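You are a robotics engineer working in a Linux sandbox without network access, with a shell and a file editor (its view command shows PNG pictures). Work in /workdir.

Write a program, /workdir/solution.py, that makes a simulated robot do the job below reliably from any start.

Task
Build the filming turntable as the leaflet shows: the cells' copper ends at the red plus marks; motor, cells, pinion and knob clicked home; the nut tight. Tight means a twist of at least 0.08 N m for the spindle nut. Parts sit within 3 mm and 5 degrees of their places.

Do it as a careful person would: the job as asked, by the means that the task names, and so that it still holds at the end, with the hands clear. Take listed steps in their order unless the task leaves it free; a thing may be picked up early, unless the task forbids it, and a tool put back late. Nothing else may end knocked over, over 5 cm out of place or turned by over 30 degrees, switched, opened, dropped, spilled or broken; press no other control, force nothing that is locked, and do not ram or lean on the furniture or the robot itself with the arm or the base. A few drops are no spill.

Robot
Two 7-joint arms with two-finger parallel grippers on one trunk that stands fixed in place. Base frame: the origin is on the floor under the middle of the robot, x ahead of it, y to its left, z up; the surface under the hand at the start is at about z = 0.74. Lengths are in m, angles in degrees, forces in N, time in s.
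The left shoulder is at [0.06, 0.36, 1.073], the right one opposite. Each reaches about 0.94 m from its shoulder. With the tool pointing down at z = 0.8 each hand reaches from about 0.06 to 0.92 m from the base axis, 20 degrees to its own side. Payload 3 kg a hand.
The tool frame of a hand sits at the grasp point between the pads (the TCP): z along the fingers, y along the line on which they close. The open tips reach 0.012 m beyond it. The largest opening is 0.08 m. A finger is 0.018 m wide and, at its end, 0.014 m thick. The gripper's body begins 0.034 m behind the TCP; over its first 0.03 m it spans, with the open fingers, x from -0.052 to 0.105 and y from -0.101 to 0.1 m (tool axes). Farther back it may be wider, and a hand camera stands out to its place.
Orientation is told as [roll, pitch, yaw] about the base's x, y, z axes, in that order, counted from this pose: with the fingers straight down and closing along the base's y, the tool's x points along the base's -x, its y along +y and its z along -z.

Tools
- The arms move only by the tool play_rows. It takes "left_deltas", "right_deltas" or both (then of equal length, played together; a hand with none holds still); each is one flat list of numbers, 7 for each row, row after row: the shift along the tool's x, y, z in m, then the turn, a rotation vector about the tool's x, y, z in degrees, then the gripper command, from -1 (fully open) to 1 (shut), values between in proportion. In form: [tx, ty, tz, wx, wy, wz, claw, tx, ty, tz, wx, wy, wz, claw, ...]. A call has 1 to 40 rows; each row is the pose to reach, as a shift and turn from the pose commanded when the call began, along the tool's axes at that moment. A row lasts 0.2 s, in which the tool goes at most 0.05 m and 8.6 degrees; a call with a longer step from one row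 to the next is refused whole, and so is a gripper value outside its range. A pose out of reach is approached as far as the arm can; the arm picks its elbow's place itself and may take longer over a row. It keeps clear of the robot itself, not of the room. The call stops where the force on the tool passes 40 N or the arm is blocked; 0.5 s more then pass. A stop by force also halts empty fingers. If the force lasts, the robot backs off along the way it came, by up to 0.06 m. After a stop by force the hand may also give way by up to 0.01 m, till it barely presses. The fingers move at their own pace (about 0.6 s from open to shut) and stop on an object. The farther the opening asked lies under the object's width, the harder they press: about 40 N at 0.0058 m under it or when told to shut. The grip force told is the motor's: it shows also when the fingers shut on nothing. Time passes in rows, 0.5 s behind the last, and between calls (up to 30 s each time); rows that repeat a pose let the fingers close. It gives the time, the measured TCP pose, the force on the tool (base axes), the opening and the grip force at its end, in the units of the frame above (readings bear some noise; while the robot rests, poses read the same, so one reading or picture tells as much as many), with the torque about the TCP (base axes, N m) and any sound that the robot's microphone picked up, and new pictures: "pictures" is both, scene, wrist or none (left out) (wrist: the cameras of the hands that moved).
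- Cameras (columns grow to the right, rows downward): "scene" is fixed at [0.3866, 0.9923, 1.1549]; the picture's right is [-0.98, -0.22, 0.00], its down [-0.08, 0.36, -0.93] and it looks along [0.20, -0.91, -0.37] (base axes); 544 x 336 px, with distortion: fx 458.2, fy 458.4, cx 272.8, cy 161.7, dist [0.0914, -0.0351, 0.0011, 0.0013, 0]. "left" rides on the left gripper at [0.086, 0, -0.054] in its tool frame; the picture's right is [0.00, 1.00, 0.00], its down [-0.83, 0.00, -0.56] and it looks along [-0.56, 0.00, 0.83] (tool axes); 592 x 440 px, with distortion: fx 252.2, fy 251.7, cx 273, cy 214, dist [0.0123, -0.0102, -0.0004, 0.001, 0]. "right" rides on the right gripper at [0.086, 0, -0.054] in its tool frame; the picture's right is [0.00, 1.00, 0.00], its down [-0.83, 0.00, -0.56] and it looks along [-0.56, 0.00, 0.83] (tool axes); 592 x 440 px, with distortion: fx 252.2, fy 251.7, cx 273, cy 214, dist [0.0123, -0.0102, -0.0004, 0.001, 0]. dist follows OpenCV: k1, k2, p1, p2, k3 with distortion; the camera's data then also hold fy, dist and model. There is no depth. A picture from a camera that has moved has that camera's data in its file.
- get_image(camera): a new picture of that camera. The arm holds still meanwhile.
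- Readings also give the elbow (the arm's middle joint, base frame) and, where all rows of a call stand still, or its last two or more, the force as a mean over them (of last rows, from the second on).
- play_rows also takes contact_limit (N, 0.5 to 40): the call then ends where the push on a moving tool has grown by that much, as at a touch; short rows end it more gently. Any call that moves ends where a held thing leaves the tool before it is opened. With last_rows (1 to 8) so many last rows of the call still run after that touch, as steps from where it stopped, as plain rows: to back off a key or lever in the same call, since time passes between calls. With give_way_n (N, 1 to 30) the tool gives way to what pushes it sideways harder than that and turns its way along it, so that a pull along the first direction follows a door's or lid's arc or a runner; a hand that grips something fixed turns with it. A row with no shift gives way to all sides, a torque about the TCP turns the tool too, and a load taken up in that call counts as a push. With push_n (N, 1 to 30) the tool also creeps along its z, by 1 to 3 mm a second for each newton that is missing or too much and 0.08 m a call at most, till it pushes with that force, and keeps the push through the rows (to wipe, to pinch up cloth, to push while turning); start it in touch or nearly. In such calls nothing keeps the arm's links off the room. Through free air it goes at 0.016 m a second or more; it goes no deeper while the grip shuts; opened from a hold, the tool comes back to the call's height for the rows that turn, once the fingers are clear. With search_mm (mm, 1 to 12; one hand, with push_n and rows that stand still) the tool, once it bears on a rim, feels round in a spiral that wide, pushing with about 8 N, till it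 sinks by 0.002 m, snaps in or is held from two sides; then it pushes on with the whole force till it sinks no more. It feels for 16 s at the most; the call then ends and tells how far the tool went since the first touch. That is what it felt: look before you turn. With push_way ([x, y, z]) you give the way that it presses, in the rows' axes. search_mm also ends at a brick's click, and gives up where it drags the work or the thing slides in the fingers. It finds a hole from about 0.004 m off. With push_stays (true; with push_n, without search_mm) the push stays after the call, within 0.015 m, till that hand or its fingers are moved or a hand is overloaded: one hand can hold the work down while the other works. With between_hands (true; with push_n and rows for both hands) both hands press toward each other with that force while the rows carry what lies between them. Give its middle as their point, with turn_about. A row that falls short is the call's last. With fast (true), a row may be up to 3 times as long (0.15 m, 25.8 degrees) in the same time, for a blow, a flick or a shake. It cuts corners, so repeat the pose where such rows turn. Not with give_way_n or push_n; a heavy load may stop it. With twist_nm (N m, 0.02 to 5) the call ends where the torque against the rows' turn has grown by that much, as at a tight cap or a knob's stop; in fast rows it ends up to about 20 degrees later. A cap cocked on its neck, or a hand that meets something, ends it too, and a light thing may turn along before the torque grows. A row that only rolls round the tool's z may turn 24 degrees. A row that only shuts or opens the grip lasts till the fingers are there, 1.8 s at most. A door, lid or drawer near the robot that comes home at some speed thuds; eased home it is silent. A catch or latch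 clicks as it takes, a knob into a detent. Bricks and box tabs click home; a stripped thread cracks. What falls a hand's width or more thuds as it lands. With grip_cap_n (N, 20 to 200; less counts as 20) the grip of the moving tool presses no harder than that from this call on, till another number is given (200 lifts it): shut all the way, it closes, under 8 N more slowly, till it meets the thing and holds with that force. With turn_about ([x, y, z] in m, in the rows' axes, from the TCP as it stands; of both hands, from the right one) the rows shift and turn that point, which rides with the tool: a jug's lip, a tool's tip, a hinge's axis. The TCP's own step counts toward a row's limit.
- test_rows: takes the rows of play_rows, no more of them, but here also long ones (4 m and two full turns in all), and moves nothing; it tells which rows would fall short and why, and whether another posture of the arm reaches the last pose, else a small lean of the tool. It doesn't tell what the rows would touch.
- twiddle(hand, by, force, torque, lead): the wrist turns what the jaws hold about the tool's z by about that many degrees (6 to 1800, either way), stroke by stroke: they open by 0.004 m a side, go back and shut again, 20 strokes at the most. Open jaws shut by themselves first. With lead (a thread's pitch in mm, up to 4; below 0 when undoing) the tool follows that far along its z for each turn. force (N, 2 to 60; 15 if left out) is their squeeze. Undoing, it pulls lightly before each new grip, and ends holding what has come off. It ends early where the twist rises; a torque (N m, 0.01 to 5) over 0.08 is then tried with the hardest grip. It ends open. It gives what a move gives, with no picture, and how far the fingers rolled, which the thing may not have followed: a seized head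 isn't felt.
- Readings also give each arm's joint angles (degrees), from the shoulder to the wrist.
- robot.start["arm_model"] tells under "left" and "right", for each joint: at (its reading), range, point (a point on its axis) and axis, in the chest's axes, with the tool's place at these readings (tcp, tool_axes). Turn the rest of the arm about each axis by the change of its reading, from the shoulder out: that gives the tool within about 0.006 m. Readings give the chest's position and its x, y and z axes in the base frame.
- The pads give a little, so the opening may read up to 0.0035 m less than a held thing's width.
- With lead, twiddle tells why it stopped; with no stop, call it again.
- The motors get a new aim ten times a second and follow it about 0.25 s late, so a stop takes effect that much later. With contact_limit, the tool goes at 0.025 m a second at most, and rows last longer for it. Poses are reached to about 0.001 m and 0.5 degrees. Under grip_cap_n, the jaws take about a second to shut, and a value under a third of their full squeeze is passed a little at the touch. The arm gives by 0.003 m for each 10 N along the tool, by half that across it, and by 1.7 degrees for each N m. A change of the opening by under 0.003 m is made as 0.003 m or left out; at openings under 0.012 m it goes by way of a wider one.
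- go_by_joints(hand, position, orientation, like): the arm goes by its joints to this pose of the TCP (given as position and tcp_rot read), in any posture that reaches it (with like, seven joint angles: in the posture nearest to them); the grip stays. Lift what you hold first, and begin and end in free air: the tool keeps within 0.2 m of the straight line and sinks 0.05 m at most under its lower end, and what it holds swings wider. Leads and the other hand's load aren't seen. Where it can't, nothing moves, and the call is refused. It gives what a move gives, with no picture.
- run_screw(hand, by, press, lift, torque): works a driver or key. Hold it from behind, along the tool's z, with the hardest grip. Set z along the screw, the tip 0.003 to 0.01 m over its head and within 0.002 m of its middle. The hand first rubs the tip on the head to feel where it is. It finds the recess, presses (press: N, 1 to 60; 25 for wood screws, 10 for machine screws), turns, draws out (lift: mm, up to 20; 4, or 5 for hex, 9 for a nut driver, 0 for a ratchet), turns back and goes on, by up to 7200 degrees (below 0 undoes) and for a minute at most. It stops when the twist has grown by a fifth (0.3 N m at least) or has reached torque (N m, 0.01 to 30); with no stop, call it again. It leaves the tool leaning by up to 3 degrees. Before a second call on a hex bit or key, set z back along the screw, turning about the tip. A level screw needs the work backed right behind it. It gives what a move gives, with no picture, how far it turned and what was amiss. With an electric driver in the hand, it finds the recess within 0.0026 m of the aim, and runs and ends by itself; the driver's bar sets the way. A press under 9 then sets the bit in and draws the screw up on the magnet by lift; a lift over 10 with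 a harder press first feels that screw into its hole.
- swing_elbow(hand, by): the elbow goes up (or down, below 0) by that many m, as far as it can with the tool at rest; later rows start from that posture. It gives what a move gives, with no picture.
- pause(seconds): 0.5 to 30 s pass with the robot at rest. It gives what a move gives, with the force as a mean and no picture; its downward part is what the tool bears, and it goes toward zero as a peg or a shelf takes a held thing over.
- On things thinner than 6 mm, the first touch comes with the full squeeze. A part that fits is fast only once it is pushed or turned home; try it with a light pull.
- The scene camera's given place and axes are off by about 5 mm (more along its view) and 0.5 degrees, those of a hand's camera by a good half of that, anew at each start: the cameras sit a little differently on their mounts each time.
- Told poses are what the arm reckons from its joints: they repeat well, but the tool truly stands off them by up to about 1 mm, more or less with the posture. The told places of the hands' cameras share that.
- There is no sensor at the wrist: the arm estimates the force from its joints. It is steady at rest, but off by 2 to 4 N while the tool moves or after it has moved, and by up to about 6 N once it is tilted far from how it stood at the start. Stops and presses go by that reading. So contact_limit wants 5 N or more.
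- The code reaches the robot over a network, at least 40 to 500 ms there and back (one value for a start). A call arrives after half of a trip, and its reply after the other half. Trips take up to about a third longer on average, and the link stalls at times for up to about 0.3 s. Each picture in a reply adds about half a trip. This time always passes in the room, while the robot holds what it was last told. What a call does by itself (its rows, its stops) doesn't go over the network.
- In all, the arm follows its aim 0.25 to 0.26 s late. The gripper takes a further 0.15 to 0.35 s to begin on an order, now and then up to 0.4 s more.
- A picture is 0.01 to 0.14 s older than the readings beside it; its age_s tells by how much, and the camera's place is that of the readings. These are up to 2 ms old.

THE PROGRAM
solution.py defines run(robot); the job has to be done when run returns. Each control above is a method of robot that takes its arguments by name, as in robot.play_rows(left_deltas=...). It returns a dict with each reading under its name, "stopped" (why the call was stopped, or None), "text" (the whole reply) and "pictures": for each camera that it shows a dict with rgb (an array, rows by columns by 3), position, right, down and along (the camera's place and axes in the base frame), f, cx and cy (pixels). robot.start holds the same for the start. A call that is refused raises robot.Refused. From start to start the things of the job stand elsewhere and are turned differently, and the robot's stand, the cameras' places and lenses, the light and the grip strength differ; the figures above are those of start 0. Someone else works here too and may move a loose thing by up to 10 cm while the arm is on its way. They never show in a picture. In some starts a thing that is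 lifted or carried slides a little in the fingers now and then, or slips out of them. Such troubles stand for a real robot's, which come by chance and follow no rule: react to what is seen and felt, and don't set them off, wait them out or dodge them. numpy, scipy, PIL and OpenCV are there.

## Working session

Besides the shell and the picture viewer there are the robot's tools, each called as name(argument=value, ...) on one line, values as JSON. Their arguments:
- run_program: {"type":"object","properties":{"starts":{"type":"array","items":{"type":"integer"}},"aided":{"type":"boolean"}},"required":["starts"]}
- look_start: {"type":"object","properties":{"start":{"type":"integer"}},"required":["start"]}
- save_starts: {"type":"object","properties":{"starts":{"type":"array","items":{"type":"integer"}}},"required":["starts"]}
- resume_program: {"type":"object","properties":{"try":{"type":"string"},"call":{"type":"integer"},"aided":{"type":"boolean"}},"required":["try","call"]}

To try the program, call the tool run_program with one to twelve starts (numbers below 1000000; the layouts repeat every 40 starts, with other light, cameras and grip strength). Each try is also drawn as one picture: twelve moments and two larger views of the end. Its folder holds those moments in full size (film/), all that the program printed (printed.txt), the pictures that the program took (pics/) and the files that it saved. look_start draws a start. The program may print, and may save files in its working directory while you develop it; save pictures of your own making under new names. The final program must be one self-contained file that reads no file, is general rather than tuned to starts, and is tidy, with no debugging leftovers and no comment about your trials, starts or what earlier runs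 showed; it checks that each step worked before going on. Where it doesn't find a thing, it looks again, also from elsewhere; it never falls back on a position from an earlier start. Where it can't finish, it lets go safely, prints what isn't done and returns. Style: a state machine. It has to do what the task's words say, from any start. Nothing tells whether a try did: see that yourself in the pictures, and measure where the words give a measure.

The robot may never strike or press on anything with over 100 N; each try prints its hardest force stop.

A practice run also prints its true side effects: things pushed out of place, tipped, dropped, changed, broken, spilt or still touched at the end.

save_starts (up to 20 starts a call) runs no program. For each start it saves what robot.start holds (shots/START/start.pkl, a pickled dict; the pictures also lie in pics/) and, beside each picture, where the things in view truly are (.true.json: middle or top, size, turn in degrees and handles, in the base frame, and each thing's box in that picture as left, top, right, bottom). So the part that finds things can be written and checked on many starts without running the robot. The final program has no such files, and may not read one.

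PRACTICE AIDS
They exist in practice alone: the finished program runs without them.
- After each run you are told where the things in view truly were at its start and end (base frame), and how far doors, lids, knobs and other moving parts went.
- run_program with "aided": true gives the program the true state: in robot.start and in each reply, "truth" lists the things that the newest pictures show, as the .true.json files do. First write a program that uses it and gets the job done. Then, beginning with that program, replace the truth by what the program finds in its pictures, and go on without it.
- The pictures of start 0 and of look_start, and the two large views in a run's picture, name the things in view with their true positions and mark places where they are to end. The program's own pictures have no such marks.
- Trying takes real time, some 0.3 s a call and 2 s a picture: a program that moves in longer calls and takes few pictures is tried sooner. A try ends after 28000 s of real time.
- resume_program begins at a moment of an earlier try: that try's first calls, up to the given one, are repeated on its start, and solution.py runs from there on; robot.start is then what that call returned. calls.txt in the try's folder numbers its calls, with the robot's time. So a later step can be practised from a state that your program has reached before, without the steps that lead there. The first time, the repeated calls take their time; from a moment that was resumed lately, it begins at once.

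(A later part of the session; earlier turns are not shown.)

```bash
cd /workdir; cp -r src tmp/src_021; cut -c1-250 runs/021_start0/trace.txt
```

```text
  58 c36 SURVEY  H [675.7  94.2 748.1] yaw -0.3 board [705.2  94.7] pla[741 424] pli[803 -85] lar[ 775 -238] cel[524 331] cel[646 263] sma[499 -79] rol[799 185] rol[755 225] rol[833  83] pin[669 -55] kno[ 618 -295] mot[623 -43] nut[ 685 -314]
        errors pla 2 pli 2 lar 1 cel 5 cel 6 sma 2 rol 1 rol 1 rol 3 pin 2 kno 0 mot 2 nut 6
  70 c40 LOCATE motor [623.9 -45.  760.7] tilt 0 yaw 0  err [ 0.9 -1.  -0.3] true tilt 0 yaw 158.0
  70 c40 PLAN motor left cost 3.3 lean 0/0 seat w 27 in hand [0.  0.  7.5]
       {'contact_limit': 6}  F [0.1 0.2 0.4] w 35.5 
  84 c46 PICK motor held [0.3 0.  6.9] pitch 0.2 w 26.5 true [0.6 0.2 7.5]
  95 c53 ALIGN motor held [0.3 0.  6.9] pitch 0.2 w 26.5 true [ 0.4 -0.2  7.3] H [676.1  94.1 748.4] yaw -0.3 q 0.32 true [675.  95.] 0.0 REL [ 0.3 -1.  -0.1] tilt 0
       {'contact_limit': 6}  rise 5.6 F [ 3.2 -1.   0.8] w 26.5 touch
       {'push_n': 9, 'search_mm': 3}  rise 1.4 F [2.1 0.7 7.7] w 26.5 it sank and bears again, or is held from two sides the left tool went since the first touch: [-0.0049, -0.0005, -0.0039]
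 105 c55 INSERT motor 
       {'push_n': 9}  rise 1.3 F [-1.6  1.9  7.9] w 26.5 
       {'push_n': 17}  rise 1.1 F [-5.3  3.9 15.8] w 26.5 
       {'push_n': 24}  rise 0.3 F [-9.2  6.3 22.5] w 26.5  heard: snap
 112 c58 PRESS motor 
 120 c64 CHECK motor  H [673.5  93.  748.5] yaw -1.7 q 0.33 true [672.   93.7] -1.0 | off [-0.2 -0.4 -0.6] ang 2.2 q 0.44 true off [-1.   1.  -0.5] tilt 0
 127 c68 LOCATE cell [646.2 259.1 759. ] tilt 90 yaw -90  err [ 0.2 -0.9 -0. ] true tilt 5 yaw -90.0
 127 c68 PLAN cell left cost 4.8 lean 15/15 seat w 14 in hand [0.  0.  6.5]
       {'contact_limit': 6}  F [-0.1 -0.7  0.6] w 22.5 
 138 c74 PICK cell held [0.1 0.  5.9] pitch -0.0 w 13.0 true [ 0.8 -0.8  6.2]
 147 c80 ALIGN cell held [0.1 0.  5.9] pitch -0.0 w 13.0 true [0.9 0.  5.8] H [673.9  93.1 748.2] yaw -1.6 q 0.32 true [673.   93.7] -1.0 REL [-0.6 -1.   0.2] tilt 5
       {'contact_limit': 6}  rise 4.4 F [ 2.2  0.6 -0.4] w 13.0 touch
 150 c81 INSERT cell 
       {'push_n': 9}  rise 0.0 F [-3.3  0.8  7. ] w 13.0  heard: snap
 152 c82 PRESS cell 
 160 c88 CHECK cell  H [674.   92.9 748.2] yaw -1.6 q 0.35 true [673.   93.7] -1.0 | off [ 0.2 -0.4 -0. ] ang 0.7 q 0.45 true off [-0.5  0.8 -0.1] tilt 4
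 167 c92 LOCATE cell [523.1 332.4 751.5] tilt 101 yaw -177  err [ 1.1 -0.6  0.5] true tilt 15 yaw -176.0
 167 c92 PLAN cell left cost 5.8 lean 4/15 seat w 14 in hand [0.  0.  6.5]
       {'contact_limit': 6}  F [ 2.   0.6 -1.2] w 22.2 
 183 c99 PICK cell held [0.3 0.  6.1] pitch -0.8 w 13.0 true [-0.9 -1.1  6.9]
 194 c105 ALIGN cell held [0.3 0.  6.1] pitch -0.8 w 13.0 true [-0.6  0.   6.1] H [673.9  93.3 748.3] yaw -1.7 q 0.29 true [673.   93.7] -1.0 REL [ 2.1 -1.2  0. ] tilt 11
       {'contact_limit': 6}  rise 4.2 F [0.3 0.3 0.1] w 13.0 touch
 196 c106 INSERT cell 
       {'push_n': 9}  rise -0.1 F [-4.3  2.1  6. ] w 13.0  heard: snap
 199 c107 PRESS cell 
 207 c113 CHECK cell  H [674.1  92.4 748.1] yaw -2.1 q 0.32 true [673.   93.4] -2.0 | off [ 0.5 -0.5 -0.2] ang 0.7 q 0.48 true off [-0.7  0.3 -0.2] tilt 11
 219 c119 LOCATE pinion [670.9 -53.8 758.8] tilt 0 yaw 0  err [-0.1  1.2 -0.2] true tilt 0 yaw -90.0
 219 c119 PLAN pinion right cost 3.1 lean 0/0 seat w 17 in hand [ 0.  0. 10.]
       {'contact_limit': 6}  F [-0.7  0.4  0.1] w 25.7 
       {'contact_limit': 6}  F [-1.2  0.2 -0.8] w 25.7 
 230 c126 PICK pinion held [-0.4  0.  10.2] pitch -0.0 w 16.0 true [ 0.8 -0.2  9.9]
 238 c132 ALIGN pinion held [-0.4  0.  10.2] pitch -0.0 w 16.0 true [-0.3  0.3 10.2] H [672.9  93.5 748.4] yaw -1.9 q 0.34 true [673.   93.4] -2.0 REL [-0.2 -0.2  0.2] tilt 2
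       {'contact_limit': 6}  rise 1.4 F [-1.5 -0.8  3.4] w 16.0 
 241 c133 INSERT pinion 
       {'push_n': 9}  rise 1.2 F [-2.1 -1.7  8.2] w 16.0 
       {'push_n': 17}  rise -0.0 F [-6.1 -4.5 16.1] w 16.0  heard: snap
 246 c135 PRESS pinion 
 252 c141 CHECK pinion  H [672.8  93.5 748.3] yaw -1.8 q 0.37 true [673.   93.4] -2.0 | off [-0.1 -0.   0.4] ang 1.0 q 0.44 true off [ 0.8 -0.5  0.3] tilt 0
 258 c145 LOCATE small gear [499.1 -79.4 745.9] tilt 0 yaw 0  err [ 0.1  0.6 -0.1] true tilt 0 yaw -61.0
 265 c147 PLAN small gear left cost 3.7 lean 0/0 seat w 13 in hand [ 0.   0.  12.8]
       {'contact_limit': 6}  F [0.9 1.4 1.4] w 20.5 
 275 c153 PICK small gear held [-0.1  0.  12.2] pitch 0.0 w 11.2 true [ 0.  -1.7 12.4]
 284 c159 ALIGN small gear held [-0.1  0.  12.2] pitch 0.0 w 11.2 true [ 0.5 -0.4 12.8] H [674.2  92.2 748.2] yaw -2.1 q 0.37 true [673.   93.4] -2.0 REL [-1.2 -1.2 -0.4] tilt 1
       {'contact_limit': 6}  rise 11.5 F [1.1 0.1 0. ] w 11.2 touch
       {'push_n': 9, 'search_mm': 3}  rise 0.1 F [-1.1  2.2  5.9] w 11.2 it sank and bears again, or is held from two sides the left tool went since the first touch: [-0.0005, 0.0006, -0.0111]
 288 c161 INSERT small gear 
 288 c161 PRESS small gear 
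 296 c167 CHECK small gear  H [674.2  92.1 748.1] yaw -2.1 q 0.40 true [673.   93.4] -2.0 | off [1.  0.  0.8] ang 0.7 q 0.42 true off [ 0.   1.1 -0.1] tilt 0
 310 c174 LOCATE large gear [ 775.3 -238.1  756. ] tilt 0 yaw 0  err [0.3 0.9 1. ] true tilt 0 yaw 156.0
 310 c174 PLAN large gear right cost 4.5 lean 5/5 seat w 23 in hand [ 0.3  0.  12.8]
       {'contact_limit': 6}  F [-0.9  0.4  0.8] w 31.8 
 320 c180 PICK large gear held [-0.2  0.  12.2] pitch -0.1 w 22.5 true [-0.  -0.3 13.3]
 328 c186 ALIGN large gear held [-0.2  0.  12.2] pitch -0.1 w 22.2 true [-0.7 -1.7 13.9] H [672.7  94.3 748.9] yaw -1.7 q 0.40 true [673.   93.4] -2.0 REL [ 0.7  0.9 -0.8] tilt 0
       {'contact_limit': 6}  rise 0.2 F [-2.7  0.   4.3] w 22.2 
 336 c187 INSERT large gear 
 336 c187 PRESS large gear 
 343 c193 CHECK large gear  H [672.7  94.2 749. ] yaw -1.7 q 0.42 true [673.   93.4] -2.0 | off [-0.2 -0.2  0.3] ang 0.8 q 0.48 true off [ 1.3 -1.1 -1. ] tilt 0
 360 c200 LOCATE roller [836.1  83.  756.4] tilt 90 yaw -89  err [ 0.1 -1.   0.4] true tilt 0 yaw -89.0
 360 c200 PLAN roller left cost 8.7 lean 20/0 STAGE w 22 in hand [-0.  0.  8.]
       {'contact_limit': 6}  F [0.6 1.6 1.9] w 30.0 
 372 c206 PICK roller held [0.2 0.  7.3] pitch 0.0 w 21.0 true [ 0.1 -1.   8. ]
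       {'contact_limit': 6}  rise 0.4 F [1.5 0.5 3.2] w 21.0 
 386 c212 SET_DOWN roller 
 391 c216 LOCATE roller [581.6 -61.1 755.9] tilt 90 yaw -120  err [ 0.6 -1.1 -0.1] true tilt 23 yaw 60.0
 391 c216 PLAN roller left cost 2.1 lean 0/0 seat w 16 in hand [0. 0. 5.]
       {'contact_limit': 6}  F [ 2.8  0.4 -0.8] w 24.0 
 400 c222 PICK roller held [-0.1  0.   4.4] pitch 0.1 w 14.5 true [ 0.8 -1.   4.6]
 409 c228 ALIGN roller held [-0.1  0.   4.4] pitch 0.1 w 14.5 true [ 0.9 -0.2  3.4] H [673.9  92.3 748.1] yaw -2.1 q 0.38 true [673.   93.4] -2.0 REL [ 0.1 -0.7  1.2] tilt 32
       {'contact_limit': 6}  rise 12.6 F [ 2.9 -0.4 -0.5] w 14.5 touch
       {'push_n': 9, 'search_mm': 3}  rise -0.9 F [1.4 1.4 6.4] w 14.5 it sank and bears again, or is held from two sides the left tool went since the first touch: [-0.0028, -0.0003, -0.0135]
 416 c230 INSERT roller 
 416 c230 PRESS roller 
 424 c236 CHECK roller  H [673.   92.7 748.2] yaw -1.5 q 0.40 true [672.   93.7] -1.0 | off [ 0.1 -0.6 -0.1] ang 0.6 q 0.33 true off [-0.8  0.5 -0.4] tilt 28
 430 c240 LOCATE roller [799.3 184.7 755.6] tilt 90 yaw 147  err [ 0.3 -1.3 -0.4] true tilt 0 yaw 147.0
 430 c240 PLAN roller left cost 4.4 lean 0/0 seat w 16 in hand [0. 0. 5.]
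       {'contact_limit': 6}  F [ 3.6 -0.2  0.6] w 23.5 
       {'contact_limit': 6}  F [ 2.1  0.  -0.1] w 23.5 
 445 c248 PICK roller held [0.5 0.  4.9] pitch 0.1 w 14.7 true [1.2 0.7 4.3]
 454 c254 ALIGN roller held [0.5 0.  4.9] pitch 0.1 w 14.7 true [-0.4 -0.   6.1] H [672.8  92.7 748.3] yaw -1.5 q 0.36 true [672.   93.7] -1.0 REL [ 1.1  0.8 -1. ] tilt 0
       {'contact_limit': 6}  rise 12.0 F [2.5 1.5 0.9] w 14.7 touch
       {'push_n': 9, 'search_mm': 3}  rise 1.5 F [0.8 0.7 6.7] w 14.7 it sank and bears again, or is held from two sides the left tool went since the first touch: [-0.0005, 0.0017, -0.0104]
 460 c256 INSERT roller 
       {'push_n': 9}  rise 1.4 F [-1.9  1.2  8.3] w 14.7 
       {'push_n': 9}  rise 1.4 F [-2.1  1.3  8.9] w 14.7 
 464 c258 PRESS roller 
 472 c264 CHECK roller  H [672.9  92.9 748.2] yaw -1.5 q 0.39 true [672.   93.7] -1.0 | off [ 0.6  0.4 -0.2] ang 0.4 q 0.33 true off [-0.4  0.6 -0.3] tilt 0
 479 c268 LOCATE roller [755.6 225.2 755.9] tilt 90 yaw 40  err [ 0.6 -0.8 -0.1] true tilt 0 yaw -141.0
 479 c268 PLAN roller left cost 6.6 lean 0/0 STAGE w 18 in hand [ 0. -0.  5.]
       {'contact_limit': 6}  F [ 2.   2.2 -0.9] w 26.0 
 490 c274 PICK roller held [ 0.3 -0.   4.8] pitch -0.0 w 16.0 true [ 1.  -0.7  5. ]
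       {'contact_limit': 6}  rise 0.2 F [2.7 0.5 3.6] w 16.0 
 502 c279 SET_DOWN roller 
 506 c283 LOCATE roller [578.9 -40.1 756.6] tilt 90 yaw -58  err [ 0.9 -0.1  0.6] true tilt 0 yaw -57.0
 506 c283 PLAN roller left cost 4.3 lean 0/0 seat w 16 in hand [0. 0. 5.]
       {'contact_limit': 6}  F [2.9 0.5 0.1] w 24.0 
 515 c289 PICK roller held [-0.2  0.   5. ] pitch -0.3 w 14.7 true [ 0.7 -1.3  5.3]
 524 c295 ALIGN roller held [-0.2  0.   5. ] pitch -0.3 w 14.7 true [ 0.8 -0.3  4.9] H [673.2  93.3 748.3] yaw -1.7 q 0.35 true [672.   93.7] -1.0 REL [0.2 0.9 0.3] tilt 4
       {'contact_limit': 6}  rise -0.2 F [1.3 1.5 3.1] w 14.7 
 527 c296 INSERT roller 
 527 c296 PRESS roller 
 533 c302 CHECK roller  H [673.3  93.2 748.1] yaw -1.7 q 0.39 true [672.   93.7] -1.0 | off [-0.2  0.   0.4] ang 0.8 q 0.31 true off [-0.9  0.7  0. ] tilt 0
 544 c308 LOCATE knob [ 618.7 -294.1  757.4] tilt 0 yaw 0  err [0.7 0.9 1.4] true tilt 0 yaw -97.0
 544 c308 PLAN knob right cost 0.4 lean 0/0 seat w 22 in hand [0. 0. 7.]
       {'contact_limit': 6}  F [-1.7  1.7  0.4] w 30.0 
 555 c314 PICK knob held [-0.   0.   7.7] pitch -0.1 w 21.0 true [ 0.4 -1.4  8.4]
 565 c320 ALIGN knob held [-0.   0.   7.7] pitch -0.1 w 20.8 true [-0.6 -0.8  8.6] H [671.6  94.7 749. ] yaw -1.0 q 0.30 true [672.   93.7] -1.0 REL [ 0.2 -0.1  0. ] tilt 0
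       {'contact_limit': 6}  rise 1.4 F [-2.7 -1.2  3.6] w 20.8 
 568 c321 INSERT knob 
       {'push_n': 9}  rise 1.3 F [-4.8 -2.8  8.4] w 20.8 
       {'push_n': 17}  rise 0.4 F [-7.3 -4.8 15.9] w 20.8  heard: snap
 572 c323 PRESS knob 
 580 c329 CHECK knob  H [671.5  95.  749. ] yaw -1.0 q 0.33 true [672.   93.7] -1.0 | off [0.2 0.  0.4] ang 1.8 q 0.52 true off [ 0.4 -0.9 -1.1] tilt 0
 591 c335 LOCATE platter [742.3 423.5 763.8] tilt 0 yaw 0  err [ 0.3 -0.5  0.8] true tilt 0 yaw -105.0
 596 c337 PLAN platter left cost 1.2 lean 0/0 seat w 34 in hand [0.  0.  9.5]
       {'contact_limit': 6}  F [ 2.   0.1 -0.4] w 41.5 
 605 c343 PICK platter held [ 0.4  0.  10.1] pitch 0.2 w 32.5 true [ 0.6  0.4 11.1]
 615 c349 ALIGN platter held [ 0.4  0.  10.1] pitch 0.2 w 32.5 true [ 0.5 -0.1 11.5] H [673.2  93.2 748.3] yaw -1.5 q 0.39 true [672.   93.7] -1.0 REL [ 1.  -0.8 -1.1] tilt 0
       {'contact_limit': 6}  rise 16.2 F [1.9 1.9 0.2] w 32.5 touch
 618 c350 INSERT platter 
       {'push_n': 9}  rise 0.4 F [2.  1.9 2.2] w 32.5 
 620 c351 PRESS platter 
 628 c357 CHECK platter  H [673.2  93.2 748.3] yaw -1.5 q 0.02 true [672.   93.7] -1.0 | off [-0.1 -0.3  0.8] ang 0.2 q 0.56 true off [-1.2 -0.  -0.3] tilt 0
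       {}  F [-1.5 -0.2  0.1] w 80.0 the arm was blocked (forearm on something outside)
       {}  F [-0.6 -0.3 -0.1] w 80.0 the arm was blocked
 638 c363 LOCATE nut [ 698.6 -310.2  729.9] tilt 34 yaw -99  err [ 13.6   2.8 -21.1] true tilt 37 yaw -21.0
Setback: no way to take the nut
 638 c363 PLAN nut 
       {}  F [-1.7 -0.4  0.3] w 80.0 the arm was blocked
       {}  F [-1.4  0.6  0.1] w 80.0 the arm was blocked (forearm on something outside)
 642 c367 LOCATE nut [ 704.6 -309.2  719.7] tilt 34 yaw -103  err [ 19.6   3.8 -31.3] true tilt 37 yaw -21.0
Setback: no way to take the nut
 642 c367 PLAN nut 
       {}  F [-1.  -0.3 -0.8] w 80.0 the arm was blocked
       {}  F [-1.2 -0.3  0.5] w 80.0 the arm was blocked
 646 c371 LOCATE nut [ 705.2 -308.1  717.7] tilt 33 yaw -101  err [ 20.2   4.9 -33.3] true tilt 37 yaw -21.0
Setback: no way to take the nut
 646 c371 PLAN nut 
       {}  F [-0.4 -1.2  0.3] w 80.0 the arm was blocked (forearm on something outside)
       {}  F [-1.1 -0.6 -0.4] w 80.0 the arm was blocked
 651 c375 LOCATE nut [ 700.2 -307.   724.7] tilt 36 yaw -97  err [ 15.2   6.  -26.3] true tilt 37 yaw -21.0
Setback: no way to take the nut
 651 c375 PLAN nut 
       {}  F [-1.   0.5  0.8] w 80.0 the arm was blocked
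       {}  F [-1.6 -0.4  0.2] w 80.0 the arm was blocked
 655 c379 LOCATE nut [ 692.6 -308.2  736.9] tilt 35 yaw -106  err [  7.6   4.8 -14.1] true tilt 37 yaw -21.0
Setback: no way to take the nut
 655 c379 PLAN nut 
       {}  F [-1.4  1.   1. ] w 80.0 the arm was blocked (forearm on something outside)
       {}  F [-1.4  1.3  0.6] w 80.0 the arm was blocked
 661 c383 LOCATE nut [ 689.8 -310.7  742.6] tilt 25 yaw -131  err [ 4.8  2.3 -8.4] true tilt 37 yaw -21.0
Setback: no way to take the nut
 661 c383 PLAN nut 
 666 c387 LOCATE nut [ 684.8 -312.   750.5] tilt 35 yaw -88  err [-0.2  1.  -0.5] true tilt 37 yaw -21.0
 666 c387 PLAN nut right cost 5.9 lean 25/10 STAGE w 26 in hand [-0.2  0.  11. ]
       {}  F [-2.7  0.8 -0.1] w 34.0 the arm was blocked (forearm on something outside)
       {}  F [-1.7  0.7  0.7] w 34.0 the arm was blocked (forearm on something outside)
       {'contact_limit': 6}  F [-2.1  1.4  0.8] w 34.0 the arm was blocked (forearm on something outside)
Setback: the fingers did not get down beside the nut
 674 c391 PICK nut 
       {}  F [-1.6  0.  -0.5] w 79.8 the arm was blocked (forearm on something outside)
 678 c395 LOCATE nut [ 684.7 -311.8  750.7] tilt 38 yaw -87  err [-0.3  1.2 -0.3] true tilt 37 yaw -21.0
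 678 c395 PLAN nut right cost 8.2 lean 18/20 STAGE w 26 in hand [ 0.3  0.  10.4]
       {'contact_limit': 6}  F [-1.2  1.3  0.8] w 34.3 
 693 c402 PICK nut held [ 0.5  0.  10. ] pitch -1.2 w 24.5 true [-0.8  0.4  9.7]
       {'contact_limit': 6}  rise -0.0 F [-0.6  0.   3.2] w 24.5 
 706 c408 SET_DOWN nut 
 712 c412 LOCATE nut [581.  -39.1 754.7] tilt 0 yaw 0  err [-0.   0.9  0.7] true tilt 0 yaw 124.0
 718 c414 PLAN nut left cost 1.9 lean 0/0 seat w 26 in hand [0.  0.  7.5]
       {'contact_limit': 6}  F [2.5 0.1 0.3] w 34.0 
 729 c420 PICK nut held [-0.1  0.   7.1] pitch 0.2 w 24.5 true [ 0.6 -1.1  7.6]
 738 c426 ALIGN nut held [-0.1  0.   7.1] pitch 0.2 w 24.5 true [ 0.9 -0.1  7.6] H [673.5  92.6 749.1] yaw -1.5 q 0.52 true [672.   93.7] -1.0 REL [ 0.1 -1.1  0.7] tilt 1
       {'contact_limit': 6}  rise 7.1 F [1.4 0.  1.3] w 24.0 touch
 740 c427 INSERT nut 
       {'by': 1800.0}  rise 3.4 F [ 3.2 -1.6  2. ] w 38.5  fingers rolled: 1050.0
 804 c428 SCREW nut 
       {'by': 1349.4517616244666}  rise 0.6 F [2.7 2.6 0.3] w 38.5  fingers rolled: 900.0
 867 c429 SCREW nut 
       {'by': 543.051761624447}  rise -0.4 F [ 2.8  2.  -1.6] w 38.5 the twist at the wrist rose to the torque asked for fingers rolled: 185.0
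 902 c430 SCREW nut 
       {'push_n': 9}  rise -0.4 F [-1.7  4.2  8.8] w 24.0 
       {'push_n': 13, 'twist_nm': 0.22}  rise -0.5 F [ 2.   1.3 -0.7] w 24.0 the torque grew by the amount asked
 909 c433 TIGHTEN nut 
 916 c439 CHECK nut  H [673.7  93.7 748.9] yaw -0.9 q 0.51 true [673.   93.7] -1.0 | off [-0.1 -1.1 -1.1] ang 0.9 q 0.63 true off [-0.6  0.2 -0.4] tilt 0
 929 c445 LOCATE plinth [804.7 -85.8 763.8] tilt 0 yaw 0  err [-0.3  0.2 -0.2] true tilt 0 yaw -52.0
 929 c445 PLAN plinth right cost 4.4 lean 15/15 seat w 56 in hand [ 2.3  0.  13.7]
       {'contact_limit': 6}  F [-0.9  1.6 -0.8] w 64.0 
 939 c451 PICK plinth held [ 3.   0.  14.1] pitch -0.3 w 54.5 true [ 2.4 -0.1 14.5]
       {}  rise 11.5 F [-1.2 -0.7 -0.4] w 0.0 the held thing left the tool
Setback: the plinth left the fingers
 942 c454 ALIGN plinth  H [673.7  93.7 748.9] yaw -0.9 q 0.51 true [673.   93.7] -1.0
       {}  F [-1.6  0.5  0.5] w 79.8 the arm was blocked (forearm on something outside)
 966 c472 SURVEY plinth H [672.9  93.8 749.4] yaw -2.3 board [705.2  94.7] pli[801 -87]
        errors pli 2
 978 c477 LOCATE plinth [801.6 -87.  763.9] tilt 0 yaw 0  err [-0.4  0.  -0.1] true tilt 0 yaw -49.0
 978 c477 PLAN plinth right cost 4.3 lean 15/15 seat w 56 in hand [ 2.3  0.  13.7]
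       {'contact_limit': 6}  F [-0.9  1.5 -0.5] w 63.8 
 988 c483 PICK plinth held [ 2.7  0.  13.3] pitch -0.1 w 54.5 true [ 2.1  0.1 13.5]
 998 c489 ALIGN plinth held [ 2.7  0.  13.3] pitch -0.1 w 54.5 true [ 2.4  0.3 13.2] H [672.3  94.9 748.1] yaw -0.8 q 0.42 true [673.   93.7] -1.0 REL [ 0.1 -2.   0.2] tilt 0
       {'contact_limit': 6}  rise -0.0 F [0.2 0.3 1.6] w 54.5 
1002 c490 INSERT plinth 
1002 c490 PRESS plinth 
1009 c496 CHECK plinth  H [672.4  94.1 748.5] yaw -1.2 q 0.43 true [673.   93.7] -1.0 | off [ 0.6  1.3 -0.5] ang 0.6 q 0.75 true off [ 1.1  1.8 -0.5] tilt 0
The turntable is built.
1014 c498 FINISH plinth 
sim 1014 s, cpu 77 s
```

View /workdir/runs/021_start0/film.png

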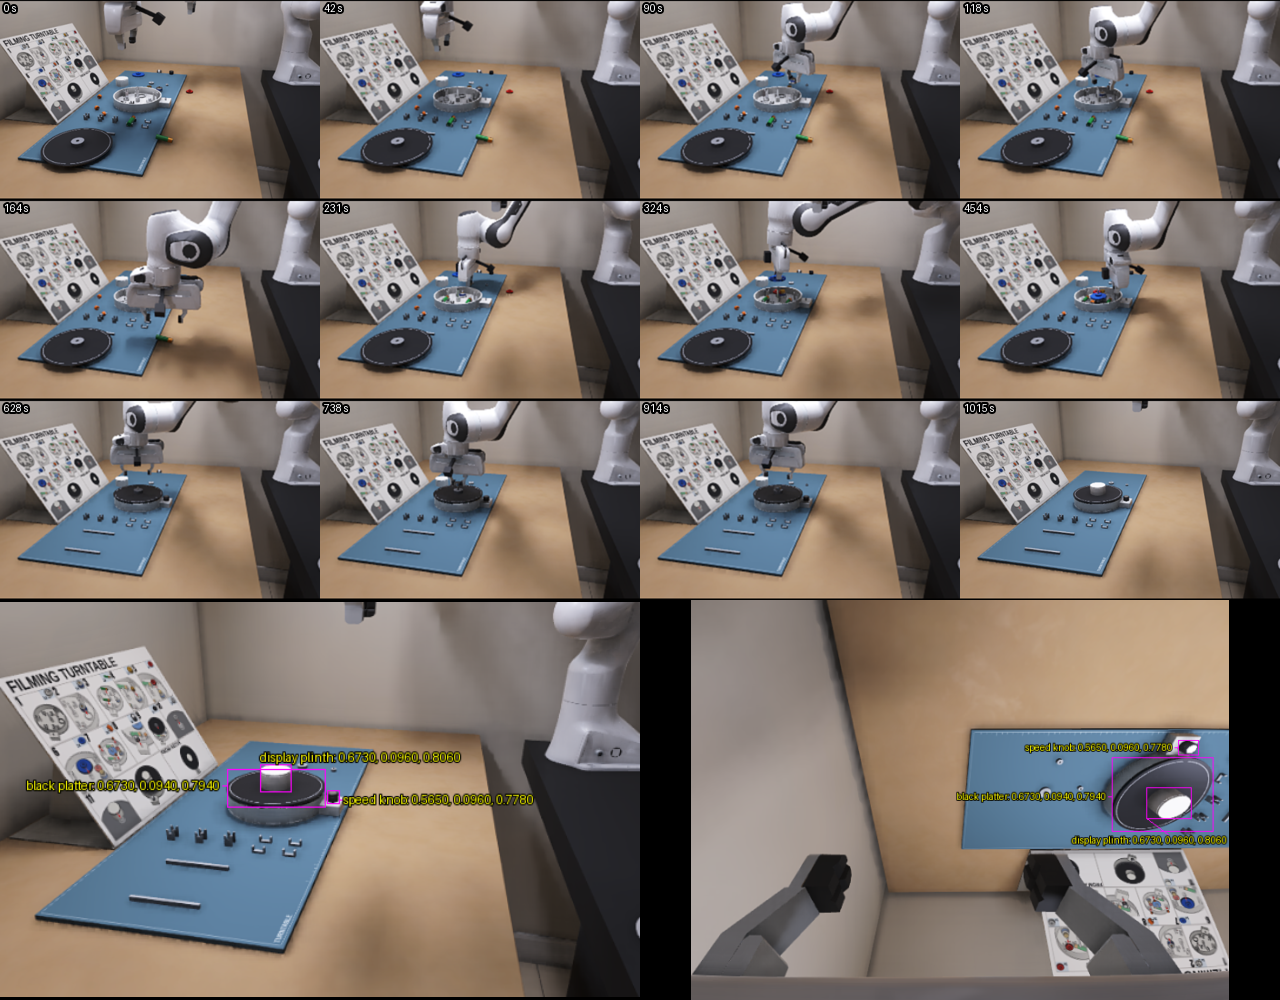

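```bash
cd /workdir && ls -la src dev runs | head -100 && wc -l src/*.py
```

```text
dev:
total 104
drwxr-xr-x 2 agent agent 4096 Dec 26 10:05 .
drwxr-xr-x 9 agent agent 4096 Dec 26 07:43 ..
-rwxr-xr-x 1 agent agent  120 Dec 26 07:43 build.sh
-rw-r--r-- 1 agent agent 1077 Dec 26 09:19 cal.py
-rw-r--r-- 1 agent agent 2386 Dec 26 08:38 collect.py
-rw-r--r-- 1 agent agent  722 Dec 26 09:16 confuse.py
-rw-r--r-- 1 agent agent 2745 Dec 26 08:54 dims.py
-rw-r--r-- 1 agent agent 3636 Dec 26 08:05 exp.py
-rw-r--r-- 1 agent agent 2918 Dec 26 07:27 fit0.py
-rw-r--r-- 1 agent agent 1103 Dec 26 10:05 hold.py
-rw-r--r-- 1 agent agent  371 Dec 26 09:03 layouts.py
-rw-r--r-- 1 agent agent 1134 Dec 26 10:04 ld.py
-rw-r--r-- 1 agent agent 1949 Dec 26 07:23 lib0.py
-rw-r--r-- 1 agent agent 2584 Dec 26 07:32 lib1.py
-rw-r--r-- 1 agent agent 5348 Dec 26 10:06 log.py
-rw-r--r-- 1 agent agent  688 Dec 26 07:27 meas.py
-rw-r--r-- 1 agent agent 1315 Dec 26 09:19 parts.py
-rw-r--r-- 1 agent agent 1778 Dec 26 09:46 plans.py
-rwxr-xr-x 1 agent agent  409 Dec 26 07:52 pr.sh
-rw-r--r-- 1 agent agent  307 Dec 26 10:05 sub.py
-rw-r--r-- 1 agent agent 1061 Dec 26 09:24 survey.py
-rw-r--r-- 1 agent agent  829 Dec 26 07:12 tab.py
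-rw-r--r-- 1 agent agent 1769 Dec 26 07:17 util.py
-rw-r--r-- 1 agent agent 1721 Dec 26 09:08 vis.py
-rw-r--r-- 1 agent agent  681 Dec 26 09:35 why.py

runs:
total 120
drwxr-xr-x 30 agent agent 4096 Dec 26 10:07 .
drwxr-xr-x  9 agent agent 4096 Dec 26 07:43 ..
drwxr-xr-x  3 agent agent 4096 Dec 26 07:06 002_start1
drwxr-xr-x  4 agent agent 4096 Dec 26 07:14 004_start0
drwxr-xr-x  4 agent agent 4096 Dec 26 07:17 005_start5
drwxr-xr-x  4 agent agent 4096 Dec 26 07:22 006_start5
drwxr-xr-x  4 agent agent 4096 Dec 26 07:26 007_start5
drwxr-xr-x  4 agent agent 4096 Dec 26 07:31 008_start5
drwxr-xr-x  4 agent agent 4096 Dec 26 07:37 009_start5
drwxr-xr-x  4 agent agent 4096 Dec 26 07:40 010_start5
drwxr-xr-x  4 agent agent 4096 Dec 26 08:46 011_start0
drwxr-xr-x  4 agent agent 4096 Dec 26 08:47 011_start7
drwxr-xr-x  4 agent agent 4096 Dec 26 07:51 012_start8
drwxr-xr-x  4 agent agent 4096 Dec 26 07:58 013_start8
drwxr-xr-x  4 agent agent 4096 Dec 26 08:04 014_start8
drwxr-xr-x  4 agent agent 4096 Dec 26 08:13 015_start8
drwxr-xr-x  4 agent agent 4096 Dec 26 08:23 016_start8
drwxr-xr-x  4 agent agent 4096 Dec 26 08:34 017_start8
drwxr-xr-x  4 agent agent 4096 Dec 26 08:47 018_start12
drwxr-xr-x  4 agent agent 4096 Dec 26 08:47 018_start14
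drwxr-xr-x  4 agent agent 4096 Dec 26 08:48 018_start31
drwxr-xr-x  4 agent agent 4096 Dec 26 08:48 018_start39
drwxr-xr-x  4 agent agent 4096 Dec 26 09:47 019_start32
drwxr-xr-x  4 agent agent 4096 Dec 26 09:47 019_start8
drwxr-xr-x  4 agent agent 4096 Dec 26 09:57 020_start32
drwxr-xr-x  4 agent agent 4096 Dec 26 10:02 020_start8
drwxr-xr-x  4 agent agent 4096 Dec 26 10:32 021_start0
drwxr-xr-x  4 agent agent 4096 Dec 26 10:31 021_start12
drwxr-xr-x  4 agent agent 4096 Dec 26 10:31 021_start32
drwxr-xr-x  4 agent agent 4096 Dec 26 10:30 021_start8

src:
total 96
drwxr-xr-x 2 agent agent  4096 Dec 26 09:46 .
drwxr-xr-x 9 agent agent  4096 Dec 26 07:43 ..
-rw-r--r-- 1 agent agent 12004 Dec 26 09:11 10_geometry.py
-rw-r--r-- 1 agent agent  7644 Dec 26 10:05 20_kit.py
-rw-r--r-- 1 agent agent 10628 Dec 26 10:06 30_vision.py
-rw-r--r-- 1 agent agent 11073 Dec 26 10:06 35_find.py
-rw-r--r-- 1 agent agent  7468 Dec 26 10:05 40_arm.py
-rw-r--r-- 1 agent agent  8027 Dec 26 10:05 45_scene.py
-rw-r--r-- 1 agent agent 10087 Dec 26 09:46 50_plan.py
-rw-r--r-- 1 agent agent 16295 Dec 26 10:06 60_builder.py
  296 src/10_geometry.py
  140 src/20_kit.py
  202 src/30_vision.py
  230 src/35_find.py
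  156 src/40_arm.py
  156 src/45_scene.py
  209 src/50_plan.py
  345 src/60_builder.py
 1734 total
```

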